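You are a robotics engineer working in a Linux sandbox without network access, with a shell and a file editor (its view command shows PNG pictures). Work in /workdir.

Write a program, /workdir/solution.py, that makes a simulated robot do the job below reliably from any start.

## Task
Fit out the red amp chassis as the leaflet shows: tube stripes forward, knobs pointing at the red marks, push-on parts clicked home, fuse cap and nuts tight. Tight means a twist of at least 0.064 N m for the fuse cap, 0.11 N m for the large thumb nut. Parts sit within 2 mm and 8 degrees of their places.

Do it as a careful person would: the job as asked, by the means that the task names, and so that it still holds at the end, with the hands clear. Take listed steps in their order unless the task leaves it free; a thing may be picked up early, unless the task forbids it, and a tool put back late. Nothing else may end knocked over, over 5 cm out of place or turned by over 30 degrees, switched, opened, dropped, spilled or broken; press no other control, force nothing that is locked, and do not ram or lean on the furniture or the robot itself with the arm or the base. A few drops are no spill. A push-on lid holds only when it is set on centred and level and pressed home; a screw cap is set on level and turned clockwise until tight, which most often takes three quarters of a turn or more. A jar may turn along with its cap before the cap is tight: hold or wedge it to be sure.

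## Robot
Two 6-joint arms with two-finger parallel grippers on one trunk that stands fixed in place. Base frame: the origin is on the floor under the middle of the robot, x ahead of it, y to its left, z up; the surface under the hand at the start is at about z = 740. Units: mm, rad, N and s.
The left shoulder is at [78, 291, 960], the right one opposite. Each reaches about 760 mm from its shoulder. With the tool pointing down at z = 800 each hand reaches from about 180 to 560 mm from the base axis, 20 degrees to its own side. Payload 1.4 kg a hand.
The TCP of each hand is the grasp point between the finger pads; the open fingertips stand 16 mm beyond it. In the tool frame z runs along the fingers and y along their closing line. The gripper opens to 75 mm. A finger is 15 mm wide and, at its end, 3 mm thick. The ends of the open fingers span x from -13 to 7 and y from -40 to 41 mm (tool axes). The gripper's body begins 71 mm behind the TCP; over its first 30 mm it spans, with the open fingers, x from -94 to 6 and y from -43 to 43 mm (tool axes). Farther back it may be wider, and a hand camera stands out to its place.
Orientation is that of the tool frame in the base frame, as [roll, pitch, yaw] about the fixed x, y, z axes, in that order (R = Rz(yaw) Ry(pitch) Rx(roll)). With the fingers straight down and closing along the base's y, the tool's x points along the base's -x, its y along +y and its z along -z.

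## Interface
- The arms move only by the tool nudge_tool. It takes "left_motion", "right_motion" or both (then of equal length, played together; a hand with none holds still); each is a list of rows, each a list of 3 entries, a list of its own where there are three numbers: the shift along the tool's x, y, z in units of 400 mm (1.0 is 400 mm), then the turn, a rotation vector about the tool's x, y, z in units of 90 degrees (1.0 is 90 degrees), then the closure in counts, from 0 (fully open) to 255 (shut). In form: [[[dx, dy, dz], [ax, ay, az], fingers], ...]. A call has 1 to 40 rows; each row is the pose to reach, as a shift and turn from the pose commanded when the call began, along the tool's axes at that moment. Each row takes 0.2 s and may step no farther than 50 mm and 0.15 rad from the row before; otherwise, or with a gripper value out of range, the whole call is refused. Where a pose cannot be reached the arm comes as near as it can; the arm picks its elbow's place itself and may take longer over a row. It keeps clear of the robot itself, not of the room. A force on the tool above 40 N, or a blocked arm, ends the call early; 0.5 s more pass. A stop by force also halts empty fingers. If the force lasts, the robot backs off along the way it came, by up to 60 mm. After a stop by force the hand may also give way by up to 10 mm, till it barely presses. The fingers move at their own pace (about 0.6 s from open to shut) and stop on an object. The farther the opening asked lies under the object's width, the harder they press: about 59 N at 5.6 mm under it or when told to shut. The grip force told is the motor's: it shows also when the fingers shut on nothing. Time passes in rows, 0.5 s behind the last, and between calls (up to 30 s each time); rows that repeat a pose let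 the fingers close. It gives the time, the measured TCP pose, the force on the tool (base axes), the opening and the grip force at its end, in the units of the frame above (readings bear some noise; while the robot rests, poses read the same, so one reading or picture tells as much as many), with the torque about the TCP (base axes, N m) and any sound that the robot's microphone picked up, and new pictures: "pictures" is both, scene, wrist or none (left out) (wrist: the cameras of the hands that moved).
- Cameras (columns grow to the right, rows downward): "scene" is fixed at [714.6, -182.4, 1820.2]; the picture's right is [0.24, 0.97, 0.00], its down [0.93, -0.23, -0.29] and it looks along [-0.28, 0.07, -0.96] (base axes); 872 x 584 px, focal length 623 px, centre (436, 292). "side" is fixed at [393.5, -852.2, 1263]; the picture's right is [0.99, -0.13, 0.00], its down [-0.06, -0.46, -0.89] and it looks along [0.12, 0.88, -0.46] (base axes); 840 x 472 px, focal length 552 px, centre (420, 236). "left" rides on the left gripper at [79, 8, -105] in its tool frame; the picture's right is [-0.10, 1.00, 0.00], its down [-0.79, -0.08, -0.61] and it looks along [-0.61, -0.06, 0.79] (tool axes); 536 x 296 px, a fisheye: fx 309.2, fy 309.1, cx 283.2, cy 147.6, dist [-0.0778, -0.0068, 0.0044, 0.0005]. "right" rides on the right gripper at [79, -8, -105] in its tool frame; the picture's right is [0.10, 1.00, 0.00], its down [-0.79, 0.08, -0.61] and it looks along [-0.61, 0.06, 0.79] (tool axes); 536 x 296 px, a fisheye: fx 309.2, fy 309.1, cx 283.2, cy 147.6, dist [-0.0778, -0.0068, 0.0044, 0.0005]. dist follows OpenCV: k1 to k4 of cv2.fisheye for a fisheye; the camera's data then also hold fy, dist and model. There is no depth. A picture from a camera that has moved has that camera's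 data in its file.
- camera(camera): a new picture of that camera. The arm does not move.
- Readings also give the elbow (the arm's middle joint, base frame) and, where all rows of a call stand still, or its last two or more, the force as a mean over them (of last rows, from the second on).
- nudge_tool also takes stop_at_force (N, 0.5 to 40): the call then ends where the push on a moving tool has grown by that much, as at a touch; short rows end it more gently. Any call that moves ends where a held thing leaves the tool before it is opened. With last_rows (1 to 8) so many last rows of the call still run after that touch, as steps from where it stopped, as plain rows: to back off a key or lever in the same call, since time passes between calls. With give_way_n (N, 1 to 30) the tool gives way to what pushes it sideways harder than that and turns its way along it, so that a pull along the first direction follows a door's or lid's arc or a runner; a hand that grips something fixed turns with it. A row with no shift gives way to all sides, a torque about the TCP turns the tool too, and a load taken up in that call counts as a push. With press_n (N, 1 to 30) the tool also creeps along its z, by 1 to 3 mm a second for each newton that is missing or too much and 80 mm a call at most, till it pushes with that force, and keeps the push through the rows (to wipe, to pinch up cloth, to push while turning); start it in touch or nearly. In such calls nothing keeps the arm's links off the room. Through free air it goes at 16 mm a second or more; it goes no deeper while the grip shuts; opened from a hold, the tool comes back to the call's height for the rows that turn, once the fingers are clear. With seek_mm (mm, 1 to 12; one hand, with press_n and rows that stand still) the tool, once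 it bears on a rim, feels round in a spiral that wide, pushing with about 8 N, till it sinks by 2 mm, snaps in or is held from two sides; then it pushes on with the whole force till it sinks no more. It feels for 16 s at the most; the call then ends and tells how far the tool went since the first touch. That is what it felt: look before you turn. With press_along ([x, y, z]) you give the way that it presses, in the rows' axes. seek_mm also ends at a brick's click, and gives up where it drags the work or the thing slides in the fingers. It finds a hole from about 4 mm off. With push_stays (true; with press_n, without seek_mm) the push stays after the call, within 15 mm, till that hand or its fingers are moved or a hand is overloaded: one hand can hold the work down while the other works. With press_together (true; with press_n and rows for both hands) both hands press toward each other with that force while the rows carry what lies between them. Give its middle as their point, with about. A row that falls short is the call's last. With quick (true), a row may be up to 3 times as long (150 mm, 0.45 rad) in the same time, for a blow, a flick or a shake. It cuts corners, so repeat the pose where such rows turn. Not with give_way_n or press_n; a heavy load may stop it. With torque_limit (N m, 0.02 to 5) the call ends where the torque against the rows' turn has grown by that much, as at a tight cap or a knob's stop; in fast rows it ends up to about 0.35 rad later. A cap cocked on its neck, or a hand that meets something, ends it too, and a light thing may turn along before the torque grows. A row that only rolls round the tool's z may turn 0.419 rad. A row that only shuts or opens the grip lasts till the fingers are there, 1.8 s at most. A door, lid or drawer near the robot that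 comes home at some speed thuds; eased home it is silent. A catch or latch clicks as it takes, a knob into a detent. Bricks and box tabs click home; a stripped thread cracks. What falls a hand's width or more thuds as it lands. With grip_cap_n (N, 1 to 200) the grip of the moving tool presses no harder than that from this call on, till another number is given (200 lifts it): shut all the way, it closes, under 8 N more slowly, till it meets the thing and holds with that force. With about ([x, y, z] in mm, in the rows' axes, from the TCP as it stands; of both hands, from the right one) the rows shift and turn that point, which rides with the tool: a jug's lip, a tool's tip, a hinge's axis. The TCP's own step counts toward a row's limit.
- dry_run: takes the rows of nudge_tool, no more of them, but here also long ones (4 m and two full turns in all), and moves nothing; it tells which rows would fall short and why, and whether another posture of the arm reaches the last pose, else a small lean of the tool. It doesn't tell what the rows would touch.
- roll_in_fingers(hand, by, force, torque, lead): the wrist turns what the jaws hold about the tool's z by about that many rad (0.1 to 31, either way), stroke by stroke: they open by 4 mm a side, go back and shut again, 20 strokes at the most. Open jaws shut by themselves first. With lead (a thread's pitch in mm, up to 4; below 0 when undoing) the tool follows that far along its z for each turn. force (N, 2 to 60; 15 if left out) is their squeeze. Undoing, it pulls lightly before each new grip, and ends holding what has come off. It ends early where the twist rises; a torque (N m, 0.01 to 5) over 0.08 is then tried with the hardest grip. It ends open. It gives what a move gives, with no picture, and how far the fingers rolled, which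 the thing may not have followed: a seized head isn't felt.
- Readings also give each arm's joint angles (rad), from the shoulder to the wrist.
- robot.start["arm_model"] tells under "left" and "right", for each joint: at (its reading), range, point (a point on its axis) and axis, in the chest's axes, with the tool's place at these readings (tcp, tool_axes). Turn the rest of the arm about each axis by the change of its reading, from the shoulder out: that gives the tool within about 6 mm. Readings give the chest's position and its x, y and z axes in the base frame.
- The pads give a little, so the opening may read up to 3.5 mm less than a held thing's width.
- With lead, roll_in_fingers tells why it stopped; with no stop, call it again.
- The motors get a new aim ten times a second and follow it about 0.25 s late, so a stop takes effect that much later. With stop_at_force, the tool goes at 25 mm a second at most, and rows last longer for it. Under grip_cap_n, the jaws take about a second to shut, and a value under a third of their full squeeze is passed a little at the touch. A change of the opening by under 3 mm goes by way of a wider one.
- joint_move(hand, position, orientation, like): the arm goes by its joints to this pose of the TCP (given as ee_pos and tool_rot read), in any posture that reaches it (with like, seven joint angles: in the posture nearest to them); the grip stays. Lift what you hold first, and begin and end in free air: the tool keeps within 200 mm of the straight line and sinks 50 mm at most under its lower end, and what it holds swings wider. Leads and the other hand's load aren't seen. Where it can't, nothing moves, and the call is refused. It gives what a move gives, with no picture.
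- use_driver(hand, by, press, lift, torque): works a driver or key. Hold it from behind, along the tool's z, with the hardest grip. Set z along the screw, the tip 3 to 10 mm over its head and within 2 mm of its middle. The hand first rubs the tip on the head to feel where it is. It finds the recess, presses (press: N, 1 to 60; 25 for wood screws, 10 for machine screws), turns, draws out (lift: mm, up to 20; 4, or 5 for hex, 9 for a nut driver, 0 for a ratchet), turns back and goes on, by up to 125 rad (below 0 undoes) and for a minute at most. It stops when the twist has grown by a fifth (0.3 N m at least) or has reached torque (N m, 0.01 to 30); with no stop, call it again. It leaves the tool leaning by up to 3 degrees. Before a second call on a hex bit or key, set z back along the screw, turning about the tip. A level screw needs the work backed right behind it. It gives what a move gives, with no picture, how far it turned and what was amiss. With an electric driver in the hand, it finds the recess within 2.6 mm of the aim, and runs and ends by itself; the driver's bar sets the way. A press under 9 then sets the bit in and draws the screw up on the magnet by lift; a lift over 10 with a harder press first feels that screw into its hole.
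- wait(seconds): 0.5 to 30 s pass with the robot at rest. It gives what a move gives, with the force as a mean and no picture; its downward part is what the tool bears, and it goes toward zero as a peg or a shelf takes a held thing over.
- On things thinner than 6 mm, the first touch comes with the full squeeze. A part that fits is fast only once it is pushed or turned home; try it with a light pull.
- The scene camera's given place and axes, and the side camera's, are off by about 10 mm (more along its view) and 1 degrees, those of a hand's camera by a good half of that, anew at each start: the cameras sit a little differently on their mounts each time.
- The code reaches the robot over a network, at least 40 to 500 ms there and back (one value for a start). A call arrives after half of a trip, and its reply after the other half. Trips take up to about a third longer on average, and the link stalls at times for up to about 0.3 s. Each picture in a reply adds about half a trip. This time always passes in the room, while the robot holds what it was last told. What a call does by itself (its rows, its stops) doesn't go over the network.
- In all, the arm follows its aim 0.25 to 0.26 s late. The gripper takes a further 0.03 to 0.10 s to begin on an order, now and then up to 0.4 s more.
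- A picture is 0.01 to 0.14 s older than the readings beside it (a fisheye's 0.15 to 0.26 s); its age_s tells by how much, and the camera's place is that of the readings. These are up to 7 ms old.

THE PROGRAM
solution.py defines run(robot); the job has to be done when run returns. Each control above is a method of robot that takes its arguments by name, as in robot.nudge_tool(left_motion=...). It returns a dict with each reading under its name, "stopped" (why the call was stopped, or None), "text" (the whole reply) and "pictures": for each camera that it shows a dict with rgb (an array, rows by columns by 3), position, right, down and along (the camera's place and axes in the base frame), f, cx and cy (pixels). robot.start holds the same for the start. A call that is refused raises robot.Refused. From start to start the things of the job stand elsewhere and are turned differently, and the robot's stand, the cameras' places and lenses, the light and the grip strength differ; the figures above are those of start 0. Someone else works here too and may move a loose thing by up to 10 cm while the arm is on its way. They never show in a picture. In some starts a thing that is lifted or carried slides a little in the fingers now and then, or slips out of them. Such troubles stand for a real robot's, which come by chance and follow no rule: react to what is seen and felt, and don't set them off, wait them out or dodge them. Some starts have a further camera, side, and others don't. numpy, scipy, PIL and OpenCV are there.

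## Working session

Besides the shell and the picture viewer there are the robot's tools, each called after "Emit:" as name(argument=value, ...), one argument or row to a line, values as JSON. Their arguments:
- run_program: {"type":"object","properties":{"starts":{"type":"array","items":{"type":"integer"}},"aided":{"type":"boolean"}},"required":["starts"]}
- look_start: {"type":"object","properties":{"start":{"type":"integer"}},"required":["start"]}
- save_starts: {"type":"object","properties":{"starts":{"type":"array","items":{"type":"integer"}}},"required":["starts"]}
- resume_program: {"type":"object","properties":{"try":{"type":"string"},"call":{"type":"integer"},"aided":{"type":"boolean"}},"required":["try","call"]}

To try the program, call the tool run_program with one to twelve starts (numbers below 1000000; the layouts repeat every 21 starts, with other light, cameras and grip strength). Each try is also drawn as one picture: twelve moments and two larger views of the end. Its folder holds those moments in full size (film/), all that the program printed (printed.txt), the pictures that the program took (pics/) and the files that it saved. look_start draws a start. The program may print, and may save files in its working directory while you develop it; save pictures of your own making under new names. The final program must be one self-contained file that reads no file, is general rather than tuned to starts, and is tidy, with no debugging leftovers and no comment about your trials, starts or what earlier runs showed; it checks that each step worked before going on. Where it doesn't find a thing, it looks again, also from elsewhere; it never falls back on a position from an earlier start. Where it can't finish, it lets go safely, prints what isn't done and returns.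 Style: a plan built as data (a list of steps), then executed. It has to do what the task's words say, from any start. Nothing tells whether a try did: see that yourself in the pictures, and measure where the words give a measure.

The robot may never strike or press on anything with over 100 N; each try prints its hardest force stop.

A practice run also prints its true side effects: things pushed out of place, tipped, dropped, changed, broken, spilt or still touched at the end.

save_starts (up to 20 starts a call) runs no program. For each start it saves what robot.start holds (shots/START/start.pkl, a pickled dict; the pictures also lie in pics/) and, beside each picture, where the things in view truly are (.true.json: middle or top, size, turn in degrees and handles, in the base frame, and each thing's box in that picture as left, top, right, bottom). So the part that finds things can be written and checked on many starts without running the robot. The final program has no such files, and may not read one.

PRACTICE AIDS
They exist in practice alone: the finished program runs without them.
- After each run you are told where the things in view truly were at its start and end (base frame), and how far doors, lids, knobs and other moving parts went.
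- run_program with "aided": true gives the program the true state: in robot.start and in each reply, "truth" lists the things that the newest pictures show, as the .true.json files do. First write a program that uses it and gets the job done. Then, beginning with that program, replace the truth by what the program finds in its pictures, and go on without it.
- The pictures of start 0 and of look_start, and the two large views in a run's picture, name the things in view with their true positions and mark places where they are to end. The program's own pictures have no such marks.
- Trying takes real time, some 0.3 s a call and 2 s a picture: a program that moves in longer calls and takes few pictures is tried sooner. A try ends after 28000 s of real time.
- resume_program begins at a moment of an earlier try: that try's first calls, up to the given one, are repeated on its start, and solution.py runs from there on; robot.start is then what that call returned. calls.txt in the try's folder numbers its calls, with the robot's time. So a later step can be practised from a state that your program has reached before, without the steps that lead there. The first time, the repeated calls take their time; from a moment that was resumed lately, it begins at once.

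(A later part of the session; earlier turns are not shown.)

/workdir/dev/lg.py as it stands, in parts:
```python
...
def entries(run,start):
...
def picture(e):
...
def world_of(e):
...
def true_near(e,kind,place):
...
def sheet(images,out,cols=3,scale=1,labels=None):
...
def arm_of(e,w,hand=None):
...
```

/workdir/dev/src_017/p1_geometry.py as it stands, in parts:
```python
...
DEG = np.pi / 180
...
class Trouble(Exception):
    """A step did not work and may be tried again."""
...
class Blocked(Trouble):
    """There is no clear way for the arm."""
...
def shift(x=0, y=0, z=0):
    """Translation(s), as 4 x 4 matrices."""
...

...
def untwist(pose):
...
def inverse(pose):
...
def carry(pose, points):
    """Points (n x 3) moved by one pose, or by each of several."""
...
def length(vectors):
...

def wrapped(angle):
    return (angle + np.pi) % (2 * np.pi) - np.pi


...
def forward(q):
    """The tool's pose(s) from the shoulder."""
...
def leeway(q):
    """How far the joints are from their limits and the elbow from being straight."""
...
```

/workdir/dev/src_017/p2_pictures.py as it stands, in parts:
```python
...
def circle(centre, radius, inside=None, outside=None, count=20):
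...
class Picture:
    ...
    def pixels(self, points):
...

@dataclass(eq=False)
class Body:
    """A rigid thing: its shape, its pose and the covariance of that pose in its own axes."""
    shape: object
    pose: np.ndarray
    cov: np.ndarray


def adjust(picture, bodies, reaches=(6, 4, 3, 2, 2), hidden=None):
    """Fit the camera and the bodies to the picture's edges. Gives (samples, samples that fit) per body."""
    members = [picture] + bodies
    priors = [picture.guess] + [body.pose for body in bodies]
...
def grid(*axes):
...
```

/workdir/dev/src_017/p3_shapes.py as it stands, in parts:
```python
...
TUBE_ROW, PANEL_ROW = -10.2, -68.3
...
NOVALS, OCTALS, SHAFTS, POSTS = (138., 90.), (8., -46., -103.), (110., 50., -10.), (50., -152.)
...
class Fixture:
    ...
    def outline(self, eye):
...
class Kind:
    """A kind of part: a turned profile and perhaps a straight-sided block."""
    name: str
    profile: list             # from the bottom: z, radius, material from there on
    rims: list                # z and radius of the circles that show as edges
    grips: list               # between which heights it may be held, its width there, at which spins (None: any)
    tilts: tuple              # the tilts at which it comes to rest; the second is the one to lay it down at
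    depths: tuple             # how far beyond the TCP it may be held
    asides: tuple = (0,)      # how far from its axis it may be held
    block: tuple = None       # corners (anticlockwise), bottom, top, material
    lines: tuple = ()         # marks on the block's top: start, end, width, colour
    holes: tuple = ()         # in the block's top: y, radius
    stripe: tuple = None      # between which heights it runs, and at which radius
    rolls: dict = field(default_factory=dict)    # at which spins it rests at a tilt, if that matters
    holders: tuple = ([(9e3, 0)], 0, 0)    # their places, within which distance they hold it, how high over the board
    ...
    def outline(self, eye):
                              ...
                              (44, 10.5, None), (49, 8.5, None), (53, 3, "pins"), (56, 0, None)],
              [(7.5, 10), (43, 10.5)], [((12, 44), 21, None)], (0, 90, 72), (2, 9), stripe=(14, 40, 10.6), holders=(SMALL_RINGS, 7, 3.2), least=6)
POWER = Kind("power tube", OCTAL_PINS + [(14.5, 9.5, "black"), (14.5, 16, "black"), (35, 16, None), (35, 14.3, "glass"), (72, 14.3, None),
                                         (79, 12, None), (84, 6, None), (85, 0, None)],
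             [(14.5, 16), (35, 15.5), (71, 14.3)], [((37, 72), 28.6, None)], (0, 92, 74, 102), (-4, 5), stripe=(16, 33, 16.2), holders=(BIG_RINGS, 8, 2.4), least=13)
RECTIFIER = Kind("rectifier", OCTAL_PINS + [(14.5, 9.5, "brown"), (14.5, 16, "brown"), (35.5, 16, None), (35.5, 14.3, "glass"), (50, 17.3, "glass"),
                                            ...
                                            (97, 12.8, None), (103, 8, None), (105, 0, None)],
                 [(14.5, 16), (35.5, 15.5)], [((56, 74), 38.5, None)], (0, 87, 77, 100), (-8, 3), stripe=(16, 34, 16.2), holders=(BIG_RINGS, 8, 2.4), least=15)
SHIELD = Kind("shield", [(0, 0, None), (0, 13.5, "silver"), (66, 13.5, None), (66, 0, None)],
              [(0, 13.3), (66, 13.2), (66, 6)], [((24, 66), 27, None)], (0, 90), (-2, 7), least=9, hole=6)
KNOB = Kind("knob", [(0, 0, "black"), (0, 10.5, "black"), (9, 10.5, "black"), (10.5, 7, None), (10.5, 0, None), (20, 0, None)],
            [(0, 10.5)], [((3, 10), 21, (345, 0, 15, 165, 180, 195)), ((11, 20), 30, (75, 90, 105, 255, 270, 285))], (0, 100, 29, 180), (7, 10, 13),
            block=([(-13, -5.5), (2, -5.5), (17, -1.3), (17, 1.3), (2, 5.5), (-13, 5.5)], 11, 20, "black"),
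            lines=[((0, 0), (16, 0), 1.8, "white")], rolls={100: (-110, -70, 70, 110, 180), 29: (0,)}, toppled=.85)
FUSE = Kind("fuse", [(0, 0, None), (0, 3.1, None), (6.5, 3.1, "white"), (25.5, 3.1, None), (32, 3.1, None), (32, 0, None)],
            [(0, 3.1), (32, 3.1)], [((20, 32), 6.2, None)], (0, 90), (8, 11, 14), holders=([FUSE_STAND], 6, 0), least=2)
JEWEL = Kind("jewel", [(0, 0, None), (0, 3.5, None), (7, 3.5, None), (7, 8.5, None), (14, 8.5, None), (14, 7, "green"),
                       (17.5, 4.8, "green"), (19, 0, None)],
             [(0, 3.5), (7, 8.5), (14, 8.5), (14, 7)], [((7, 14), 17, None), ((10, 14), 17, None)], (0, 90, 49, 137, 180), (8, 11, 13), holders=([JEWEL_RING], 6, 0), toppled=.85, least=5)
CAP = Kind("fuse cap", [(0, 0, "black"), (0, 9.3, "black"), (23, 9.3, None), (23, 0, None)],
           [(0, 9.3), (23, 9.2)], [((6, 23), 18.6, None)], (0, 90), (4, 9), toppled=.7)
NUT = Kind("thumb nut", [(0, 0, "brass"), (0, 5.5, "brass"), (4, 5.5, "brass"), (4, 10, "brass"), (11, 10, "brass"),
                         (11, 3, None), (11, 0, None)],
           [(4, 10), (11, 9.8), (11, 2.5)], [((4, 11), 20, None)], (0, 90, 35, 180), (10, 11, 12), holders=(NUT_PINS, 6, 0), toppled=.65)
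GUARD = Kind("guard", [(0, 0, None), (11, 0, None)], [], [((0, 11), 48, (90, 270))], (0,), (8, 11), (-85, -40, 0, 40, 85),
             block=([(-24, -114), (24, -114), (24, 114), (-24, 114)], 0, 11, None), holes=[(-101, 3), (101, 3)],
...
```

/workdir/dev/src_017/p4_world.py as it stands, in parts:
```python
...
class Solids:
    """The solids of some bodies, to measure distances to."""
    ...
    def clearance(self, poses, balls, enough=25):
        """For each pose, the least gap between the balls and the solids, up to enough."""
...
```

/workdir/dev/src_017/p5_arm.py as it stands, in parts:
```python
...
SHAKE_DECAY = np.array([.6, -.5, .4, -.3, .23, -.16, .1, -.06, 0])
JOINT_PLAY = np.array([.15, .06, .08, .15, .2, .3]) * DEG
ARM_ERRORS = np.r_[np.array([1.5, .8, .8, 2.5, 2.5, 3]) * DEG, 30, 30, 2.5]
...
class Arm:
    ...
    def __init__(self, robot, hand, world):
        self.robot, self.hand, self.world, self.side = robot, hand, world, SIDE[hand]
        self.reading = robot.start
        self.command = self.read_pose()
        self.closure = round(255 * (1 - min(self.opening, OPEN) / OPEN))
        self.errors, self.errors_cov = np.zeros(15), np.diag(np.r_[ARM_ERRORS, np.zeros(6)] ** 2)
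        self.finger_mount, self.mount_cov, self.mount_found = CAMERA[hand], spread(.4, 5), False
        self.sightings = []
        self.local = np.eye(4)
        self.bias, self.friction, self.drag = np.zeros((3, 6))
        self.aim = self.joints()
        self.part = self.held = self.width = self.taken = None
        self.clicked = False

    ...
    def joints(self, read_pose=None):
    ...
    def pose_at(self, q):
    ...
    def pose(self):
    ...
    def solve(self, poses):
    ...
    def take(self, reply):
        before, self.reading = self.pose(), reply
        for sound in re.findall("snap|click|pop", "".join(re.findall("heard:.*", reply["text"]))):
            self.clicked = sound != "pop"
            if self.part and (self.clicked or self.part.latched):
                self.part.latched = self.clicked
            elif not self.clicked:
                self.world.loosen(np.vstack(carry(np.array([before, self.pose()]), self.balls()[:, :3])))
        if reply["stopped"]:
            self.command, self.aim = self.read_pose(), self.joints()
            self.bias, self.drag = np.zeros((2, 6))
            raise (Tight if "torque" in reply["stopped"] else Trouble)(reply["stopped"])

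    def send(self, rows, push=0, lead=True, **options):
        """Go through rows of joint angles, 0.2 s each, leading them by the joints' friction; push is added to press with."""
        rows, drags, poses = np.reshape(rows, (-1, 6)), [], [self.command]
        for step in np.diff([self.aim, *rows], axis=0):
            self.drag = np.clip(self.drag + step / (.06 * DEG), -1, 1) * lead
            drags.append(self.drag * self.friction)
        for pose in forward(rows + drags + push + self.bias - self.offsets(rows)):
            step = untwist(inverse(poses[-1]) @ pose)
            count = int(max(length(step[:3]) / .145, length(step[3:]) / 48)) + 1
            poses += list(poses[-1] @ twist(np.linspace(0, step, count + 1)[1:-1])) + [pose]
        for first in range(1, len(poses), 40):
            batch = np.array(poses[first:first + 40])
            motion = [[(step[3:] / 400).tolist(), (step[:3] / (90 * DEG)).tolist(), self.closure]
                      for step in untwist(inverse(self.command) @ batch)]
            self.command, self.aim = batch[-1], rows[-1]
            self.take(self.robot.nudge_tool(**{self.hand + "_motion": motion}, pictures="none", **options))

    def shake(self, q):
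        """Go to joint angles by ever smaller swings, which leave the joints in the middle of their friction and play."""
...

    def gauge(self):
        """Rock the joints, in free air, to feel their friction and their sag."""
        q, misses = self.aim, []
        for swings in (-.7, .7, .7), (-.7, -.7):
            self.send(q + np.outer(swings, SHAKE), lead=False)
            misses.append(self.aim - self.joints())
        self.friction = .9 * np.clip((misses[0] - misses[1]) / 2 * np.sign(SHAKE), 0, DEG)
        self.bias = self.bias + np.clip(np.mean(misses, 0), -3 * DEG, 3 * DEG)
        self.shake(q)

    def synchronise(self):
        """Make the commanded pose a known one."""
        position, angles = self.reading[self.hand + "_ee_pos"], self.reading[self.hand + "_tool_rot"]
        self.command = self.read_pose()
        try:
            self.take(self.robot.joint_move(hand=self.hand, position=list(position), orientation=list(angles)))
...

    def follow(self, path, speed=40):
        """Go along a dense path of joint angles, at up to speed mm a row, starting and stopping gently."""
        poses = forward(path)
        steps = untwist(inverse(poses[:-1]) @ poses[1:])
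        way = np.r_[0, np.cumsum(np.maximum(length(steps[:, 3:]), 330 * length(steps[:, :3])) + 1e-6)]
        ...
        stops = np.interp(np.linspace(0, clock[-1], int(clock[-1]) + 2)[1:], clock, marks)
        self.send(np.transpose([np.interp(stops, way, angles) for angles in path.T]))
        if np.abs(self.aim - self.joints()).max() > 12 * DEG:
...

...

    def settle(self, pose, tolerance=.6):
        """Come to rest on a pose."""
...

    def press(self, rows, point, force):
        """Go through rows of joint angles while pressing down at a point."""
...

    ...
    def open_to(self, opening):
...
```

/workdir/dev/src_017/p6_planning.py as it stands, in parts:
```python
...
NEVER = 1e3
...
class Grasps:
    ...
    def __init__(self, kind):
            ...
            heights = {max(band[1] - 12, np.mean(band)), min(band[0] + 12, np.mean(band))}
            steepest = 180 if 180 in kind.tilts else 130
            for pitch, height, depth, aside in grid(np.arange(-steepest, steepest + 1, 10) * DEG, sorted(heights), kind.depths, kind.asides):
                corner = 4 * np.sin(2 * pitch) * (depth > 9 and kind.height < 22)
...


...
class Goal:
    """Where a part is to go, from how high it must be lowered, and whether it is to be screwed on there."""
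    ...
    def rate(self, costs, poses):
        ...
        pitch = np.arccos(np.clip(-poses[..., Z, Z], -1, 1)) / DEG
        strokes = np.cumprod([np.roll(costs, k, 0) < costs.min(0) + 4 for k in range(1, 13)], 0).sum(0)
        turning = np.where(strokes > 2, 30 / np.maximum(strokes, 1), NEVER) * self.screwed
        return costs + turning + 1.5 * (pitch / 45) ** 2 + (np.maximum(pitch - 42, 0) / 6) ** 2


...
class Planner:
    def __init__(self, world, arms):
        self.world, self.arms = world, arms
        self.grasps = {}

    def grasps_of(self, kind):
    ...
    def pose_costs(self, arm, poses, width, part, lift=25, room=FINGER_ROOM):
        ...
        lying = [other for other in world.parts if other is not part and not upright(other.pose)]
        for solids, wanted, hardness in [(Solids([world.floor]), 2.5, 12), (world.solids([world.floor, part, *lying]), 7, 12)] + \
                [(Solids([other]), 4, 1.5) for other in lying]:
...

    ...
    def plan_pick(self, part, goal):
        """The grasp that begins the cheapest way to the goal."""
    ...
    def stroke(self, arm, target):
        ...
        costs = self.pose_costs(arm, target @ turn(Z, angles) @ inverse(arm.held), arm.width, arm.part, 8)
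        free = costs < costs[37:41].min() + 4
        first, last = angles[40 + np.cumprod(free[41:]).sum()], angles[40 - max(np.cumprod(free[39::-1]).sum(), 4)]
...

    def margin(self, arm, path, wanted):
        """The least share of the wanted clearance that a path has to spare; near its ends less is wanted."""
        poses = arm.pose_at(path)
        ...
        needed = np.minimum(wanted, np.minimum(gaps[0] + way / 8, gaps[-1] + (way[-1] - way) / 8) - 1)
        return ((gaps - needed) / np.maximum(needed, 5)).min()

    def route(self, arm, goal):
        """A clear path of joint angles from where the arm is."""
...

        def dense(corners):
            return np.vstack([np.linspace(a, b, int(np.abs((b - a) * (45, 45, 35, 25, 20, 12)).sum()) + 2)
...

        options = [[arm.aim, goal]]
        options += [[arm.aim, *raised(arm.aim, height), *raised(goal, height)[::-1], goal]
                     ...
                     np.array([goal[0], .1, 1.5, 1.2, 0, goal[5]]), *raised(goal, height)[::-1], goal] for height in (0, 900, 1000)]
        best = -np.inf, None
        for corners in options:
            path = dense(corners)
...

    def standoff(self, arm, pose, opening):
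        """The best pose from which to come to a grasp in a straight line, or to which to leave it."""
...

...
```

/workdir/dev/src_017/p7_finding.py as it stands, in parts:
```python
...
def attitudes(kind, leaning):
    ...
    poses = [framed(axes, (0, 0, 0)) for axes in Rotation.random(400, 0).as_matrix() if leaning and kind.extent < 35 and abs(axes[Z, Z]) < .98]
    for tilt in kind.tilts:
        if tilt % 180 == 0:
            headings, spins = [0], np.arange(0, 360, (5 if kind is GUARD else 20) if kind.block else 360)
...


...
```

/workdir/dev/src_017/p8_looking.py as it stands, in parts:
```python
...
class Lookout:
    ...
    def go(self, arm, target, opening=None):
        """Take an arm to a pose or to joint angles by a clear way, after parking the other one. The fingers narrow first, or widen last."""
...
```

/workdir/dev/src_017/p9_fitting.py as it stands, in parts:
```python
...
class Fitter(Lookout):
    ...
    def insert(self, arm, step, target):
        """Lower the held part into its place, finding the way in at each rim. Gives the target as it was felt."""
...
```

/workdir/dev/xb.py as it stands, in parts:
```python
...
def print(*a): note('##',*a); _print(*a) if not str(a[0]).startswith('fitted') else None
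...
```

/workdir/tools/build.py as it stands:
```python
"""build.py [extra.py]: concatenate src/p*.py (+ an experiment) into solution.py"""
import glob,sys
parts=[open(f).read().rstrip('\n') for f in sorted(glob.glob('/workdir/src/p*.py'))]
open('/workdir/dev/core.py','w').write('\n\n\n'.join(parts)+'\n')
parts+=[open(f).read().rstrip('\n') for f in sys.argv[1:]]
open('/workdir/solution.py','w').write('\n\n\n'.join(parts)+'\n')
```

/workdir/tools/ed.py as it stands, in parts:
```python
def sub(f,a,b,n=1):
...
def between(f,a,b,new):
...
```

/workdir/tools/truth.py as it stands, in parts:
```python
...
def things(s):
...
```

```bash
cd /workdir && python3 - <<'E'
import sys; sys.path.insert(0,'tools')
from truth import things
import numpy as np, collections
S={'small pre':'p','black power':'P','brown rect':'R','tube shield':'S','pointer':'K','ceramic':'F','green pilot':'J','fuse cap':'C','large thumb':'N'}
D=collections.defaultdict(list)
for n in range(21):
    T=things(n); g=[t for t in T if t['name']=='tube guard'][0]; c=np.r_[g['centre'][:2],0]+(167,0,0)
    cnt=collections.Counter()
    for t in T:
        k=next((v for a,v in S.items() if t['name'].startswith(a)),None)
        if k:
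            cnt[k]+=1; p=np.array(t['centre'])-c
            if t['tilt']>4: D[k].append('%d:(%d,%d,%d)t%d'%(n,*p[:2],p[2]-740,t['tilt']))
    for k,m in dict(p=2,P=2,R=1,S=2,K=3,F=1,J=1,C=1,N=2).items():
        if cnt[k]<m: D['missing'].append('%d:%s'%(n,k))
for k,v in D.items(): print(k,len(v),' '.join(v))
E
```

```text
P 13 0:(130,-155,15)t92 2:(-22,-266,24)t92 3:(36,-386,19)t101 5:(170,-226,15)t93 5:(-22,-269,24)t92 9:(149,-319,16)t92 11:(-11,-200,24)t92 12:(140,-209,19)t101 12:(-6,-438,15)t93 13:(183,-257,15)t92 13:(38,-387,20)t101 14:(141,-224,15)t92 17:(12,-391,15)t92
R 20 0:(-14,-353,26)t78 1:(-69,-342,27)t87 2:(-79,-348,26)t78 3:(1,-384,21)t100 4:(-14,-355,26)t82 5:(-60,-390,18)t87 6:(-45,-349,27)t87 7:(-54,-419,18)t87 8:(5,-361,26)t78 9:(-49,-340,27)t87 10:(78,-433,18)t87 11:(-98,-273,27)t87 12:(-69,-325,27)t86 13:(-88,-461,18)t87 14:(-139,-289,27)t87 15:(-50,-236,27)t87 16:(9,-378,21)t102 18:(-1,-359,27)t86 19:(-47,-336,28)t86 20:(-53,-335,27)t87
missing 21 0:N 1:N 2:N 3:N 4:N 5:N 6:N 7:N 8:N 9:N 10:N 11:N 12:N 13:N 14:N 15:F 16:N 17:N 18:N 19:N 20:N
p 4 1:(69,262,20)t90 3:(25,259,26)t69 10:(72,200,19)t90 11:(-20,277,19)t90
S 6 1:(-101,394,14)t90 7:(144,197,14)t90 12:(112,394,14)t90 15:(-169,398,14)t90 16:(148,304,14)t90 19:(153,261,14)t90
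K 5 2:(-223,245,13)t29 7:(-234,274,11)t90 8:(-140,378,11)t90 13:(-243,181,9)t110 17:(-244,230,9)t110
J 5 3:(160,-324,8)t49 4:(138,-202,9)t180 9:(156,-293,8)t90 10:(14,-372,9)t137 12:(-3,-465,8)t90
```

```bash
cd /workdir/dev && cat > u3.py <<'E'
from lg import *
ims=[];L=[]
for e in entries(17,160):
    if 'parts' not in e or 'pick' not in e['tag']: continue
    P=picture(e)
    for n,p,f in e['parts']:
        if n=='knob' and p[Z,Z]<.9:
            t=np.arccos(p[Z,Z]); s=np.arctan2(p[Z,Y],-p[Z,X]); m=P.pixels(carry(p,[KNOB.middle]))[0].astype(int)
            print(e['i'],'tilt %.0f spin %.0f'%(t/DEG,s/DEG),true_near(e,KNOB,p[:3,3]))
            im=cv2.resize(np.pad(P.rgb,((30,30),(30,30),(0,0)))[m[1]:m[1]+60,m[0]:m[0]+60],None,fx=4,fy=4,interpolation=cv2.INTER_CUBIC); im=(255*(im/255.)**.5).astype(np.uint8); ims.append(im.copy())
            for u in P.pixels(carry(p,KNOB.outline(carry(inverse(p),[P.pose[:3,3]])[0])[:,:3])): cv2.circle(im,tuple(((u-m+30.5)*4).astype(int).tolist()),1,(255,0,0),-1)
            L.append(im)
sheet(ims+L,'p.png',len(ims),1)
E
python3 u3.py | cut -c1-330; grep "plan pick" ../runs/017_start160/trace.txt | tail -7 | cut -c1-200
```

```text
32 tilt 106 spin -62 {'name': 'pointer knob', 'centre': [217.0, 276.0, 749.0], 'size': [21.0, 30.0, 20.0], 'yaw': 138.0, 'tilt': 110, 'foot_top_z': [732.0, 766.0]}
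48 tilt 106 spin -62 {'name': 'pointer knob', 'centre': [217.0, 276.0, 749.0], 'size': [21.0, 30.0, 20.0], 'yaw': 138.0, 'tilt': 110, 'foot_top_z': [732.0, 766.0]}
55 tilt 112 spin -72 {'name': 'pointer knob', 'centre': [217.0, 276.0, 749.0], 'size': [21.0, 30.0, 20.0], 'yaw': 138.0, 'tilt': 110, 'foot_top_z': [732.0, 766.0]}
59 tilt 101 spin -77 {'name': 'pointer knob', 'centre': [394.0, 432.0, 758.0], 'size': [21.0, 30.0, 20.0], 'yaw': 49.0, 'tilt': 110, 'foot_top_z': [741.0, 775.0]}
69 tilt 106 spin 70 {'name': 'pointer knob', 'centre': [364.0, 342.0, 758.0], 'size': [21.0, 30.0, 20.0], 'yaw': 28.0, 'tilt': 110, 'foot_top_z': [741.0, 775.0]}
73 tilt 112 spin 82 {'name': 'pointer knob', 'centre': [385.0, 427.0, 758.0], 'size': [21.0, 30.0, 20.0], 'yaw': -18.0, 'tilt': 110, 'foot_top_z': [741.0, 775.0]}
77 tilt 104 spin 88 {'name': 'pointer knob', 'centre': [387.0, 433.0, 758.0], 'size': [21.0, 30.0, 20.0], 'yaw': -7.0, 'tilt': 110, 'foot_top_z': [741.0, 775.0]}
81 tilt 74 spin 178 {'name': 'pointer knob', 'centre': [416.0, 387.0, 764.0], 'size': [21.0, 30.0, 20.0], 'yaw': 103.0, 'tilt': 74, 'foot_top_z': [746.0, 781.0]}
 225  488s plan pick left cost 9.1 final False width 34 FETCH grasp at [-1.8 -6.7 -1.5] pick pitch 22
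 252  543s plan pick left cost 9.8 final False width 30 tool pitch 51 to [-72.4 334.2 753.9] t29 grasp at [ -3.3 -12.4  17.6] pick pitch 21
 284  615s plan pick left cost 13.6 final False width 30 tool pitch 10 to [-65.1 321.5 760.6] t100 grasp at [-3.1 11.4 10. ] pick pitch 6
 313  671s plan pick left cost 14.9 final False width 30 tool pitch 10 to [-65.1 321.5 760.6] t100 grasp at [-3.1 11.4 10. ] pick pitch 7
 340  720s plan pick left cost 10.3 final False width 30 tool pitch 51 to [-72.4 334.2 754.1] t29 grasp at [ 0.  12.8 17.6] pick pitch 24
 359  761s plan pick left cost 11.6 final False width 21 tool pitch 41 to [-72.4 334.2 754.1] t29 grasp at [ 9.  -0.  10.9] pick pitch 5
 388  817s plan pick left cost 0.1 final True width 30 tool pitch 0 to [-67.6 110.  807. ] t0 grasp at [ 0.5  1.7 22.5] pick pitch 0
```

View /workdir/v/p.png

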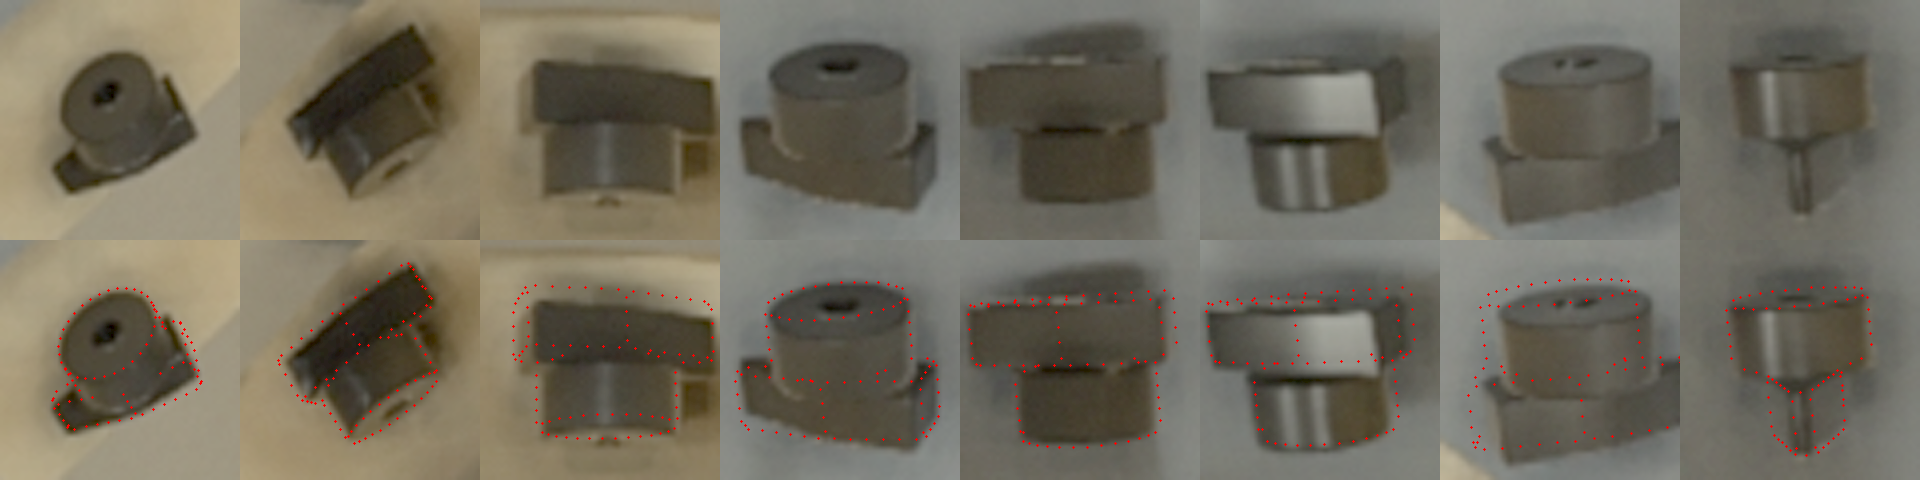

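```bash
cd /workdir && sed -n 1,94p src/p1_geometry.py | head -60; cat tools/ed.py; grep -n "grips" src/*.py | cut -c1-120
```

```text
"""Fit out the amp chassis as its leaflet shows.

The world frame is that of the grey board (x away from the robot, y to its left, z as in the
base frame). Every part has its origin under its middle, z along its axis and, when it is
fitted, the axes of the chassis. Units are mm, rad and N.
"""
import copy
import re
from dataclasses import dataclass, field

import cv2
import numpy as np
from scipy.ndimage import gaussian_filter
from scipy.optimize import least_squares
from scipy.spatial.transform import Rotation

DEG = np.pi / 180
X, Y, Z = 0, 1, 2


class Trouble(Exception):
    """A step did not work and may be tried again."""


class Lost(Exception):
    """The job cannot go on."""


class Blocked(Trouble):
    """There is no clear way for the arm."""


class Tight(Trouble):
    """A turn has met the twist at which it was to stop."""


# ---------------------------------------------------------------- poses and kinematics

def turn(axis, angle):
    """Rotation(s) about a coordinate axis, as 4 x 4 matrices."""
    angle = np.asarray(angle, float)
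    i, j = (axis + 1) % 3, (axis + 2) % 3
    pose = np.zeros(angle.shape + (4, 4))
    pose[..., axis, axis] = pose[..., 3, 3] = 1
    pose[..., i, i] = pose[..., j, j] = np.cos(angle)
    pose[..., j, i] = np.sin(angle)
    pose[..., i, j] = -pose[..., j, i]
    return pose


def shift(x=0, y=0, z=0):
    """Translation(s), as 4 x 4 matrices."""
    x, y, z = np.broadcast_arrays(x, y, z)
    pose = np.zeros(x.shape + (4, 4)) + np.eye(4)
    pose[..., 0, 3], pose[..., 1, 3], pose[..., 2, 3] = x, y, z
    return pose


def twist(vector):
    """The pose(s) of a rotation vector followed by a translation."""
def sub(f,a,b,n=1):
    f=f if '/' in f else __import__('glob').glob(f'/workdir/src/{f}*.py')[0]
    s=open(f).read(); assert s.count(a)>=1,(f,a); open(f,'w').write(s.replace(a,b) if n==0 else s.replace(a,b,n))
def between(f,a,b,new):
    f=f if '/' in f else __import__('glob').glob(f'/workdir/src/{f}*.py')[0]
    s=open(f).read(); i=s.index(a); j=s.index(b,i) if b else len(s); open(f,'w').write(s[:i]+new+s[j:])
src/p3_shapes.py:118:    grips: list               # between which heights it may be held, its width there, at which spi
src/p6_planning.py:30:        for band, width, spins in kind.grips:
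src/p6_planning.py:198:        bands = np.array([band for band, _, _ in kind.grips])
src/p9_fitting.py:34:        """Do one step of the plan, through as many grips and tries as it takes, unless an earlier 
```

```bash
cd /workdir && grep -h " gauge " runs/017_start*/trace.txt | sed -E 's/.*bias \[([^]]*)\].*/\1/' | python3 -c "
import sys,numpy as np
a=np.array([[float(x) for x in l.split()] for l in sys.stdin]); print(len(a),np.abs(a).max(0),a.std(0).round(2),a.mean(0).round(2))"
PYTHONPATH=tools python3 - <<'E'
from ed import *
# ---- geometry helper
sub('p1','def wrapped(angle):','''def resampled(path, way, marks):
    """The rows of a path at some marks along its way."""
    return np.transpose([np.interp(marks, way, column) for column in np.transpose(path)])


def wrapped(angle):''')
# ---- arm
sub('p5','JOINT_PLAY =','FRICTION = np.array([.18, .33, .24, .2, .2, .2]) * DEG\nJOINT_PLAY =')
sub('p5','self.bias, self.friction, self.drag = np.zeros((3, 6))','self.bias, self.drag = np.zeros((2, 6))')
sub('p5','self.drag * self.friction','self.drag * FRICTION')
between('p5','    def gauge(self):','    def synchronise','')
sub('p5','''        poses = forward(path)
        steps =''','''        if self.closure == 255 and self.opening > 2 and not self.part:
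            self.open_to(self.opening + 9)
        poses = forward(path)
        steps =''')
sub('p5','''at up to speed mm a row, starting and stopping gently."""''','''at up to speed mm a row; what is gripped but not carried is let go."""''')
sub('p5','self.send(np.transpose([np.interp(stops, way, angles) for angles in path.T]))','self.send(resampled(path, way, stops))')
between('p5','    def settle(','    def press(','''    def settle(self, pose=None, tolerance=.8):
        """Come to rest on a pose, or on the one last aimed at."""
        q = self.aim if pose is None else self.solve(pose)
        for gain in (.9, .6, .6):
            self.shake(q)
            miss = untwist(inverse(self.pose()) @ self.pose_at(q))
            if length(miss[3:]) < tolerance and length(miss[:3]) < .6 * DEG:
                return
            self.bias = self.bias + gain * np.clip(q - self.joints(), -1.5 * DEG, 1.5 * DEG)
        if length(miss[3:]) > 5:
            raise Trouble("the hand is held off its place")

''')
# ---- shapes
sub('p3','''@dataclass(eq=False)
class Kind:''','''@dataclass
class Grip:
    """A way to hold a part; angles are in degrees."""
    band: tuple                   # between which heights
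    width: float
    spins: tuple = None           # at which turns about the part's axis, if not at all
    slants: tuple = (0, 130)      # between which angles to the part's axis


@dataclass(eq=False)
class Kind:''')
sub('p3','    grips: list               # between which heights it may be held, its width there, at which spins (None: any)\n','    grips: list\n')
sub('p3','[((12, 44), 21, None)]','[Grip((12, 44), 21)]')
sub('p3','[((37, 72), 28.6, None)]','[Grip((37, 72), 28.6)]')
sub('p3','[((56, 74), 38.5, None)]','[Grip((56, 74), 38.5)]')
sub('p3','[((24, 66), 27, None)]','[Grip((24, 66), 27)]')
sub('p3','[((3, 10), 21, (345, 0, 15, 165, 180, 195)), ((11, 20), 30, (75, 90, 105, 255, 270, 285))], (0, 100, 29, 180)',
 '''[Grip((3, 10), 21, (345, 0, 15, 165, 180, 195), (0, 50)), Grip((11, 20), 30, (75, 90, 105, 255, 270, 285), (0, 50)),
                          Grip((0, 14), 30, None, (60, 180))], (0, 110, 29, 180)''')
sub('p3','rolls={100: (-110, -70, 70, 110, 180), 29: (0,)}','rolls={110: (-71, 71), 90: (-52, 52, -125, 125), 74: (180,), 29: (0,)}')
sub('p3','[((20, 32), 6.2, None)]','[Grip((20, 32), 6.2)]')
sub('p3','[((7, 14), 17, None), ((10, 14), 17, None)]','[Grip((7, 14), 17, None, (0, 180)), Grip((10, 14), 17, None, (0, 180))]')
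sub('p3','[((6, 23), 18.6, None)]','[Grip((6, 23), 18.6)]')
sub('p3','[((4, 11), 20, None)]','[Grip((4, 11), 20, None, (0, 180))]')
sub('p3','[((0, 11), 48, (90, 270))]','[Grip((0, 11), 48, (90, 270))]')
sub('p7','    for tilt in kind.tilts:\n','    for tilt in {*kind.tilts, *kind.rolls}:\n')
# ---- planning
sub('p6','''        for band, width, spins in kind.grips:
            levels =''','''        for grip in kind.grips:
            band, width, spins = grip.band, grip.width, grip.spins
            levels =''')
sub('p6','''            steepest = 180 if 180 in kind.tilts else 130
''','''            slants = [slant * DEG for slant in range(-180, 181, 10) if grip.slants[0] <= abs(slant) <= grip.slants[1]]
''')
sub('p6','grid(np.arange(-steepest, steepest + 1, 10) * DEG, sorted','grid(slants, sorted')
sub('p6','[band for band, _, _ in kind.grips]','[grip.band for grip in kind.grips]')
sub('p6','costs.min(0) + 4 for k','costs.min(0) + 2.5 for k')
sub('p6','(np.maximum(pitch - 42, 0) / 6) ** 2\n','(np.maximum(pitch - 42, 0) / 6) ** 2 + NEVER * (pitch > 57)\n')
sub('p6','costs[37:41].min() + 4','costs[37:41].min() + 2.5')
between('p6','        for solids, wanted, hardness in [(Solids','        return costs\n','''        firm, upper = world.solids([world.floor, part, *lying]), balls[:, Z] < -30
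        checks = [(Solids([world.floor]), balls, 2.5, 12), (firm, balls[upper], 10, 12), (firm, balls[~upper], 7, 12)]
        for solids, balls, wanted, hardness in checks + [(Solids([other]), balls, 4, 1.5) for other in lying]:
            left = np.flatnonzero(costs < NEVER)
            gap = solids.clearance(poses[left], balls, wanted)
            costs[left] += np.where(gap > -7, 5 * (1 - np.maximum(gap, 0) / wanted) ** 2 - hardness * np.minimum(gap, 0), NEVER)
''')
sub('p6','''    def margin(self, arm, path, wanted):
        """The least share of the wanted clearance that a path has to spare; near its ends less is wanted."""''','''    def margins(self, arm, path, wanted=20):
        """The share of the wanted clearance that each point of a path has to spare; near its ends less is wanted."""''')
sub('p6','return ((gaps - needed) / np.maximum(needed, 5)).min()','return (gaps - needed) / np.maximum(needed, 5)')
between('p6','        def dense(corners):','        options = [[arm.aim, goal]]','''        def rated(corners):
            way = np.r_[0, np.cumsum(np.abs(np.diff(corners, axis=0)) @ (45, 45, 35, 25, 20, 12) + 1e-6)]
            path = resampled(corners, way, np.linspace(0, way[-1], int(way[-1]) + 3))
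            margins = self.margins(arm, path)
            return margins.min(), margins.argmin(), path

''')
between('p6','        best = -np.inf, None\n','    def standoff(','''        best = -np.inf, 0, None
        for corners in options:
            if best[0] < 0:
                best = max(best, rated(corners), key=lambda entry: entry[0])
        for bend in self.rng.normal(size=(150, 6)) * (.06, .08, .1, .12, .12, .12):
            margin, worst, path = best
            if margin > -.15:
                break
            bent = path + np.outer(np.interp(range(len(path)), (0, worst, len(path) - 1), (0, 1, 0)), bend)
            if (arm.leeway(bent) >= np.minimum(arm.leeway(path), .03)).all():
                best = max(best, rated(bent), key=lambda entry: entry[0])
        if best[0] < -.6:
            raise Blocked("no clear way for the arm")
        return best[2]

''')
sub('p6','        self.grasps = {}\n','        self.grasps, self.rng = {}, np.random.default_rng(0)\n')
E
python3 tools/build.py; cd dev; sed -i 's/old=P.margin$/old=P.margins/; s/P.margin=margin/P.margins=margin/' u1.py; cat > u1.py <<'E'
from lg import *
import time
e=[e for e in entries(17,161) if e['i']==49][0]
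w=world_of(e); a=arm_of(e,w); P=Planner(w,[a])
part=min(w.parts,key=lambda p:length(p.middle-(50,-310,794))); part.pose=shift(51.3,-309.8,751.4)
m=P.plan_pick(part,Goal(w.chassis.pose@shift(TUBE_ROW,OCTALS[0],806.5),29))
g=part.pose@m.grasp; s=P.standoff(a,g,m.width+m.room); print(g,m.cost)
a.reading=dict(a.reading); a.reading['right_opening']=m.width+m.room+1
t=time.time(); path=P.route(a,a.solve(s)); print(P.margins(a,path).min(),len(path),time.time()-t)
E
python3 u1.py
```

```text
113 [0.36 0.93 2.2  2.09 0.71 0.66] [0.12 0.23 0.47 0.42 0.24 0.18] [-0.01 -0.01 -0.18  0.11  0.04 -0.02]
[[  -0.5   -0.7    0.5   51.4]
 [  -0.5    0.7    0.5 -309.7]
 [  -0.8    0.    -0.6  805.4]
 [   0.     0.     0.     1. ]] 3.6296296296296298
-0.1170035006826744 201 0.8736450672149658
```

```bash
cd /workdir && grep -E "left the tool|thud|slipped|crack|clink|break" runs/0{09,1}*/trace.txt 2>/dev/null | grep -v "##.*stopped" | sed 's/runs\///; s/trace.txt://; s/ *; the commanded.*//' | cut -c1-150; grep -l -i "slip\|slid" runs/*/printed.txt | head; echo; grep -h " held " runs/01[567]*/trace.txt | wc -l;  grep " held " runs/01[567]*/trace.txt | sed -E 's/runs\/([0-9_a-z]+)\/trace.txt: *([0-9]+).*held ([a-z ]+)\[.*true-est \[([^]]*)\] t([0-9]+).*/\1 \2 \4 \5 \3/' | awk '{d=sqrt($3*$3+$4*$4); if (d>3.5 || $5>2.6 || $5<-2.6) print}' | head -50
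```

```text
015_start112/ 248  750s    !! fit/screw/press [] stopped in row 18 (left hand): the held thing left the tool
015_start112/ 361 1142s    !! fit/screw/press [] stopped in row 9 (left hand): the held thing left the tool
015_start124/ 261  697s    !! fit/screw/press [] stopped in row 13 (right hand): the held thing left the tool
015_start124/ 320  860s    !! fit/screw/press [] stopped in row 16 (left hand): the held thing left the tool
015_start124/ 582 1600s    !! fit/screw/press [] stopped in row 17 (right hand): the held thing left the tool
015_start124/1651 4539s    !! hover/go/follow [] stopped in row 16 (right hand): the held thing left the tool
016_start137/ 202  534s    !! pick/rise/follow [] stopped in row 1 (right hand): the held thing left the tool
016_start137/ 304  885s    !! hover/go/follow [] stopped in row 23 (right hand): the held thing left the tool
017_start147/ 350  800s    !! fit/screw/let_go [] stopped in row 5 (left hand): the held thing left the tool
017_start147/ 355  806s    !! fit/screw/let_go [] stopped in row 7 (left hand): the held thing left the tool
017_start147/ 360  813s    !! fit/screw/let_go [] stopped in row 6 (left hand): the held thing left the tool
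017_start151/ 388 1077s    !! park/go/follow ['heard: thud'] 
017_start151/ 389 1079s    !! go/open_to/open_to ['heard: thud'] 
017_start151/ 407 1120s    !! pick/go/follow ['heard: thud'] stopped in row 9 (right hand): the held thing left the tool
017_start160/ 262  566s    !! pick/rise/follow [] stopped in row 3 (left hand): the held thing left the tool

262
runs/015_start105/trace.txt:  77  212s    held [-2.7  0.2 25.9] axis [ -3.6   0.5 -99.9] open 19.6
runs/015_start105/trace.txt:  79  220s    held [-3.1  0.1 26.9] axis [ -5.    0.3 -99.9] open 19.6
runs/015_start105/trace.txt: 100  259s    held [-3.1  0.1 33.2] axis [  -2.5   -0.8 -100. ] open 19.6
runs/015_start105/trace.txt: 102  265s    held [20.4 -1.1 32. ] axis [-55.1  -1.3 -83.4] open 19.6
runs/015_start105/trace.txt: 104  272s    held [-0.3  0.6 32.8] axis [-23.2  -3.5 -97.2] open 19.6
runs/015_start105/trace.txt: 106  275s    held [-0.5  0.5 33. ] axis [-22.5  -3.  -97.4] open 19.6
runs/015_start105/trace.txt: 129  322s    held [-27.    0.3   5.5] axis [98.  -0.4 19.8] open 19.5
runs/015_start105/trace.txt: 131  329s    held [-27.    0.7   4.8] axis [97.6 -0.2 21.8] open 19.5
runs/015_start105/trace.txt: 155  375s    held [23.6  0.2  8.4] axis [-100.     0.3    0.1] open 19.7
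runs/015_start105/trace.txt: 157  378s    held [24.   0.3  8.3] axis [-100.    -1.2   -1.3] open 19.7
runs/015_start105/trace.txt: 180  424s    held [-8.8  0.2 31.1] axis [ 31.9   0.1 -94.8] open 19.2
runs/015_start105/trace.txt: 182  433s    held [-8.8  0.2 32. ] axis [ 29.    0.3 -95.7] open 19.2
runs/015_start105/trace.txt: 202  465s    held [-1.2  0.3 35.1] axis [ -3.5  -1.1 -99.9] open 19.3
runs/015_start105/trace.txt: 204  471s    held [-1.2 -0.2 33.9] axis [  -2.2   -0.9 -100. ] open 19.3
runs/015_start105/trace.txt: 228  517s    held [11.5  0.1 32.2] axis [-29.8  -0.7 -95.5] open 19.8
runs/015_start105/trace.txt: 230  519s    held [-3.3  0.7 37.1] axis [ -6.5  -3.5 -99.7] open 19.8
runs/015_start105/trace.txt: 232  522s    held [12.9 -0.  31.7] axis [-34.7  -3.6 -93.7] open 19.8
runs/015_start105/trace.txt: 234  528s    held [-2.1  0.8 34.7] axis [ -8.2  -5.1 -99.5] open 19.8
runs/015_start105/trace.txt: 236  535s    held [-1.   0.9 34.3] axis [ -7.   -4.7 -99.6] open 19.8
runs/015_start105/trace.txt: 246  556s    held [12.5  1.3 37.7] axis [-41.1  -4.6 -91. ] open 19.8
runs/015_start105/trace.txt: 248  562s    held [-0.4  0.6 35.5] axis [-24.7  -1.9 -96.9] open 19.8
runs/015_start105/trace.txt: 250  565s    held [-0.3  0.8 35.2] axis [-24.5  -2.3 -96.9] open 19.8
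runs/015_start105/trace.txt: 272  601s    held [-33.4  -0.3  11.2] axis [99.9  0.3 -4.7] open 19.4
runs/015_start105/trace.txt: 274  609s    held [-33.6  -0.2  11.6] axis [99.9  0.1 -5. ] open 19.4
runs/015_start105/trace.txt: 293  640s    held [23.6  0.4 18. ] axis [-92.2  -1.1 -38.7] open 19.2
runs/015_start105/trace.txt: 295  650s    held [23.2  0.1 18. ] axis [-92.6  -0.9 -37.7] open 19.2
runs/015_start105/trace.txt: 314  684s    held [-3.4  0.1 35.3] axis [  -2.9   -0.5 -100. ] open 19.4
runs/015_start105/trace.txt: 317  690s    held [18.  -0.1 32.8] axis [-47.7  -2.  -87.9] open 19.4
runs/015_start105/trace.txt: 319  697s    held [ 0.   0.7 33.1] axis [-22.1  -2.2 -97.5] open 19.4
runs/015_start105/trace.txt: 321  703s    held [ 0.4  0.6 32.6] axis [-21.8  -2.4 -97.6] open 19.4
runs/015_start105/trace.txt: 364  798s    held [-1.4 -0.2 33.8] axis [  -1.9   -0.3 -100. ] open 19.7
runs/015_start105/trace.txt: 366  801s    held [15.  -1.2 31.8] axis [-34.8  -0.5 -93.7] open 19.7
runs/015_start105/trace.txt: 368  804s    held [31.8 -2.2 33.9] axis [-53.4   2.1 -84.5] open 19.7
runs/015_start105/trace.txt: 370  807s    held [33.8 -2.  26.9] axis [-69.5   0.4 -71.9] open 19.7
runs/015_start105/trace.txt: 372  809s    held [33.2 -1.5 26.7] axis [-68.9  -0.3 -72.4] open 19.7
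runs/015_start105/trace.txt: 387  838s    held [31.9 -1.6 26.6] axis [-68.   -0.2 -73.3] open 19.7
runs/015_start105/trace.txt: 415  892s    held [-26.5   0.4   7.7] axis [100.   -0.5   2.9] open 19.7
runs/015_start105/trace.txt: 417  900s    held [-26.7   0.6   7.8] axis [99.9 -1.2  4.1] open 19.7
runs/015_start105/trace.txt: 442  947s    held [-24.   -1.1  34.5] axis [ 66.4   0.3 -74.7] open 19.4
runs/015_start105/trace.txt: 444  955s    held [-22.5  -0.   33.8] axis [ 64.1   0.8 -76.7] open 19.4
runs/015_start105/trace.txt: 470 1005s    held [-1.3  0.5 25.6] axis [ -5.   -0.7 -99.9] open 19.4
runs/015_start105/trace.txt: 472 1014s    held [-1.8  0.4 26.8] axis [ -6.   -0.5 -99.8] open 19.4
runs/015_start105/trace.txt: 491 1043s    held [-2.2  0.3 35.5] axis [ -4.4  -0.1 -99.9] open 19.4
runs/015_start105/trace.txt: 493 1047s    held [-1.8 -0.  35.1] axis [ -5.2   0.2 -99.9] open 19.4
runs/015_start105/trace.txt: 521 1106s    held [15.7  0.4 48. ] axis [-38.3  -0.1 -92.4] open 26.9
runs/015_start105/trace.txt: 524 1120s    held [17.   0.4 50.6] axis [-37.7  -0.1 -92.6] open 26.9
runs/015_start105/trace.txt: 541 1160s    held [17.   0.3 50.6] axis [-37.7   0.2 -92.6] open 26.9
runs/015_start105/trace.txt: 575 1233s    held [-6.3  0.3 43.2] axis [ 14.4   0.1 -99. ] open 27.3
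runs/015_start105/trace.txt: 577 1237s    held [-5.8  0.  45.8] axis [ 10.5   0.2 -99.4] open 27.3
runs/015_start106/trace.txt:  79  223s    held [52.4  0.7 37.2] axis [-85.9  -0.2 -51.3] open 36.5
```

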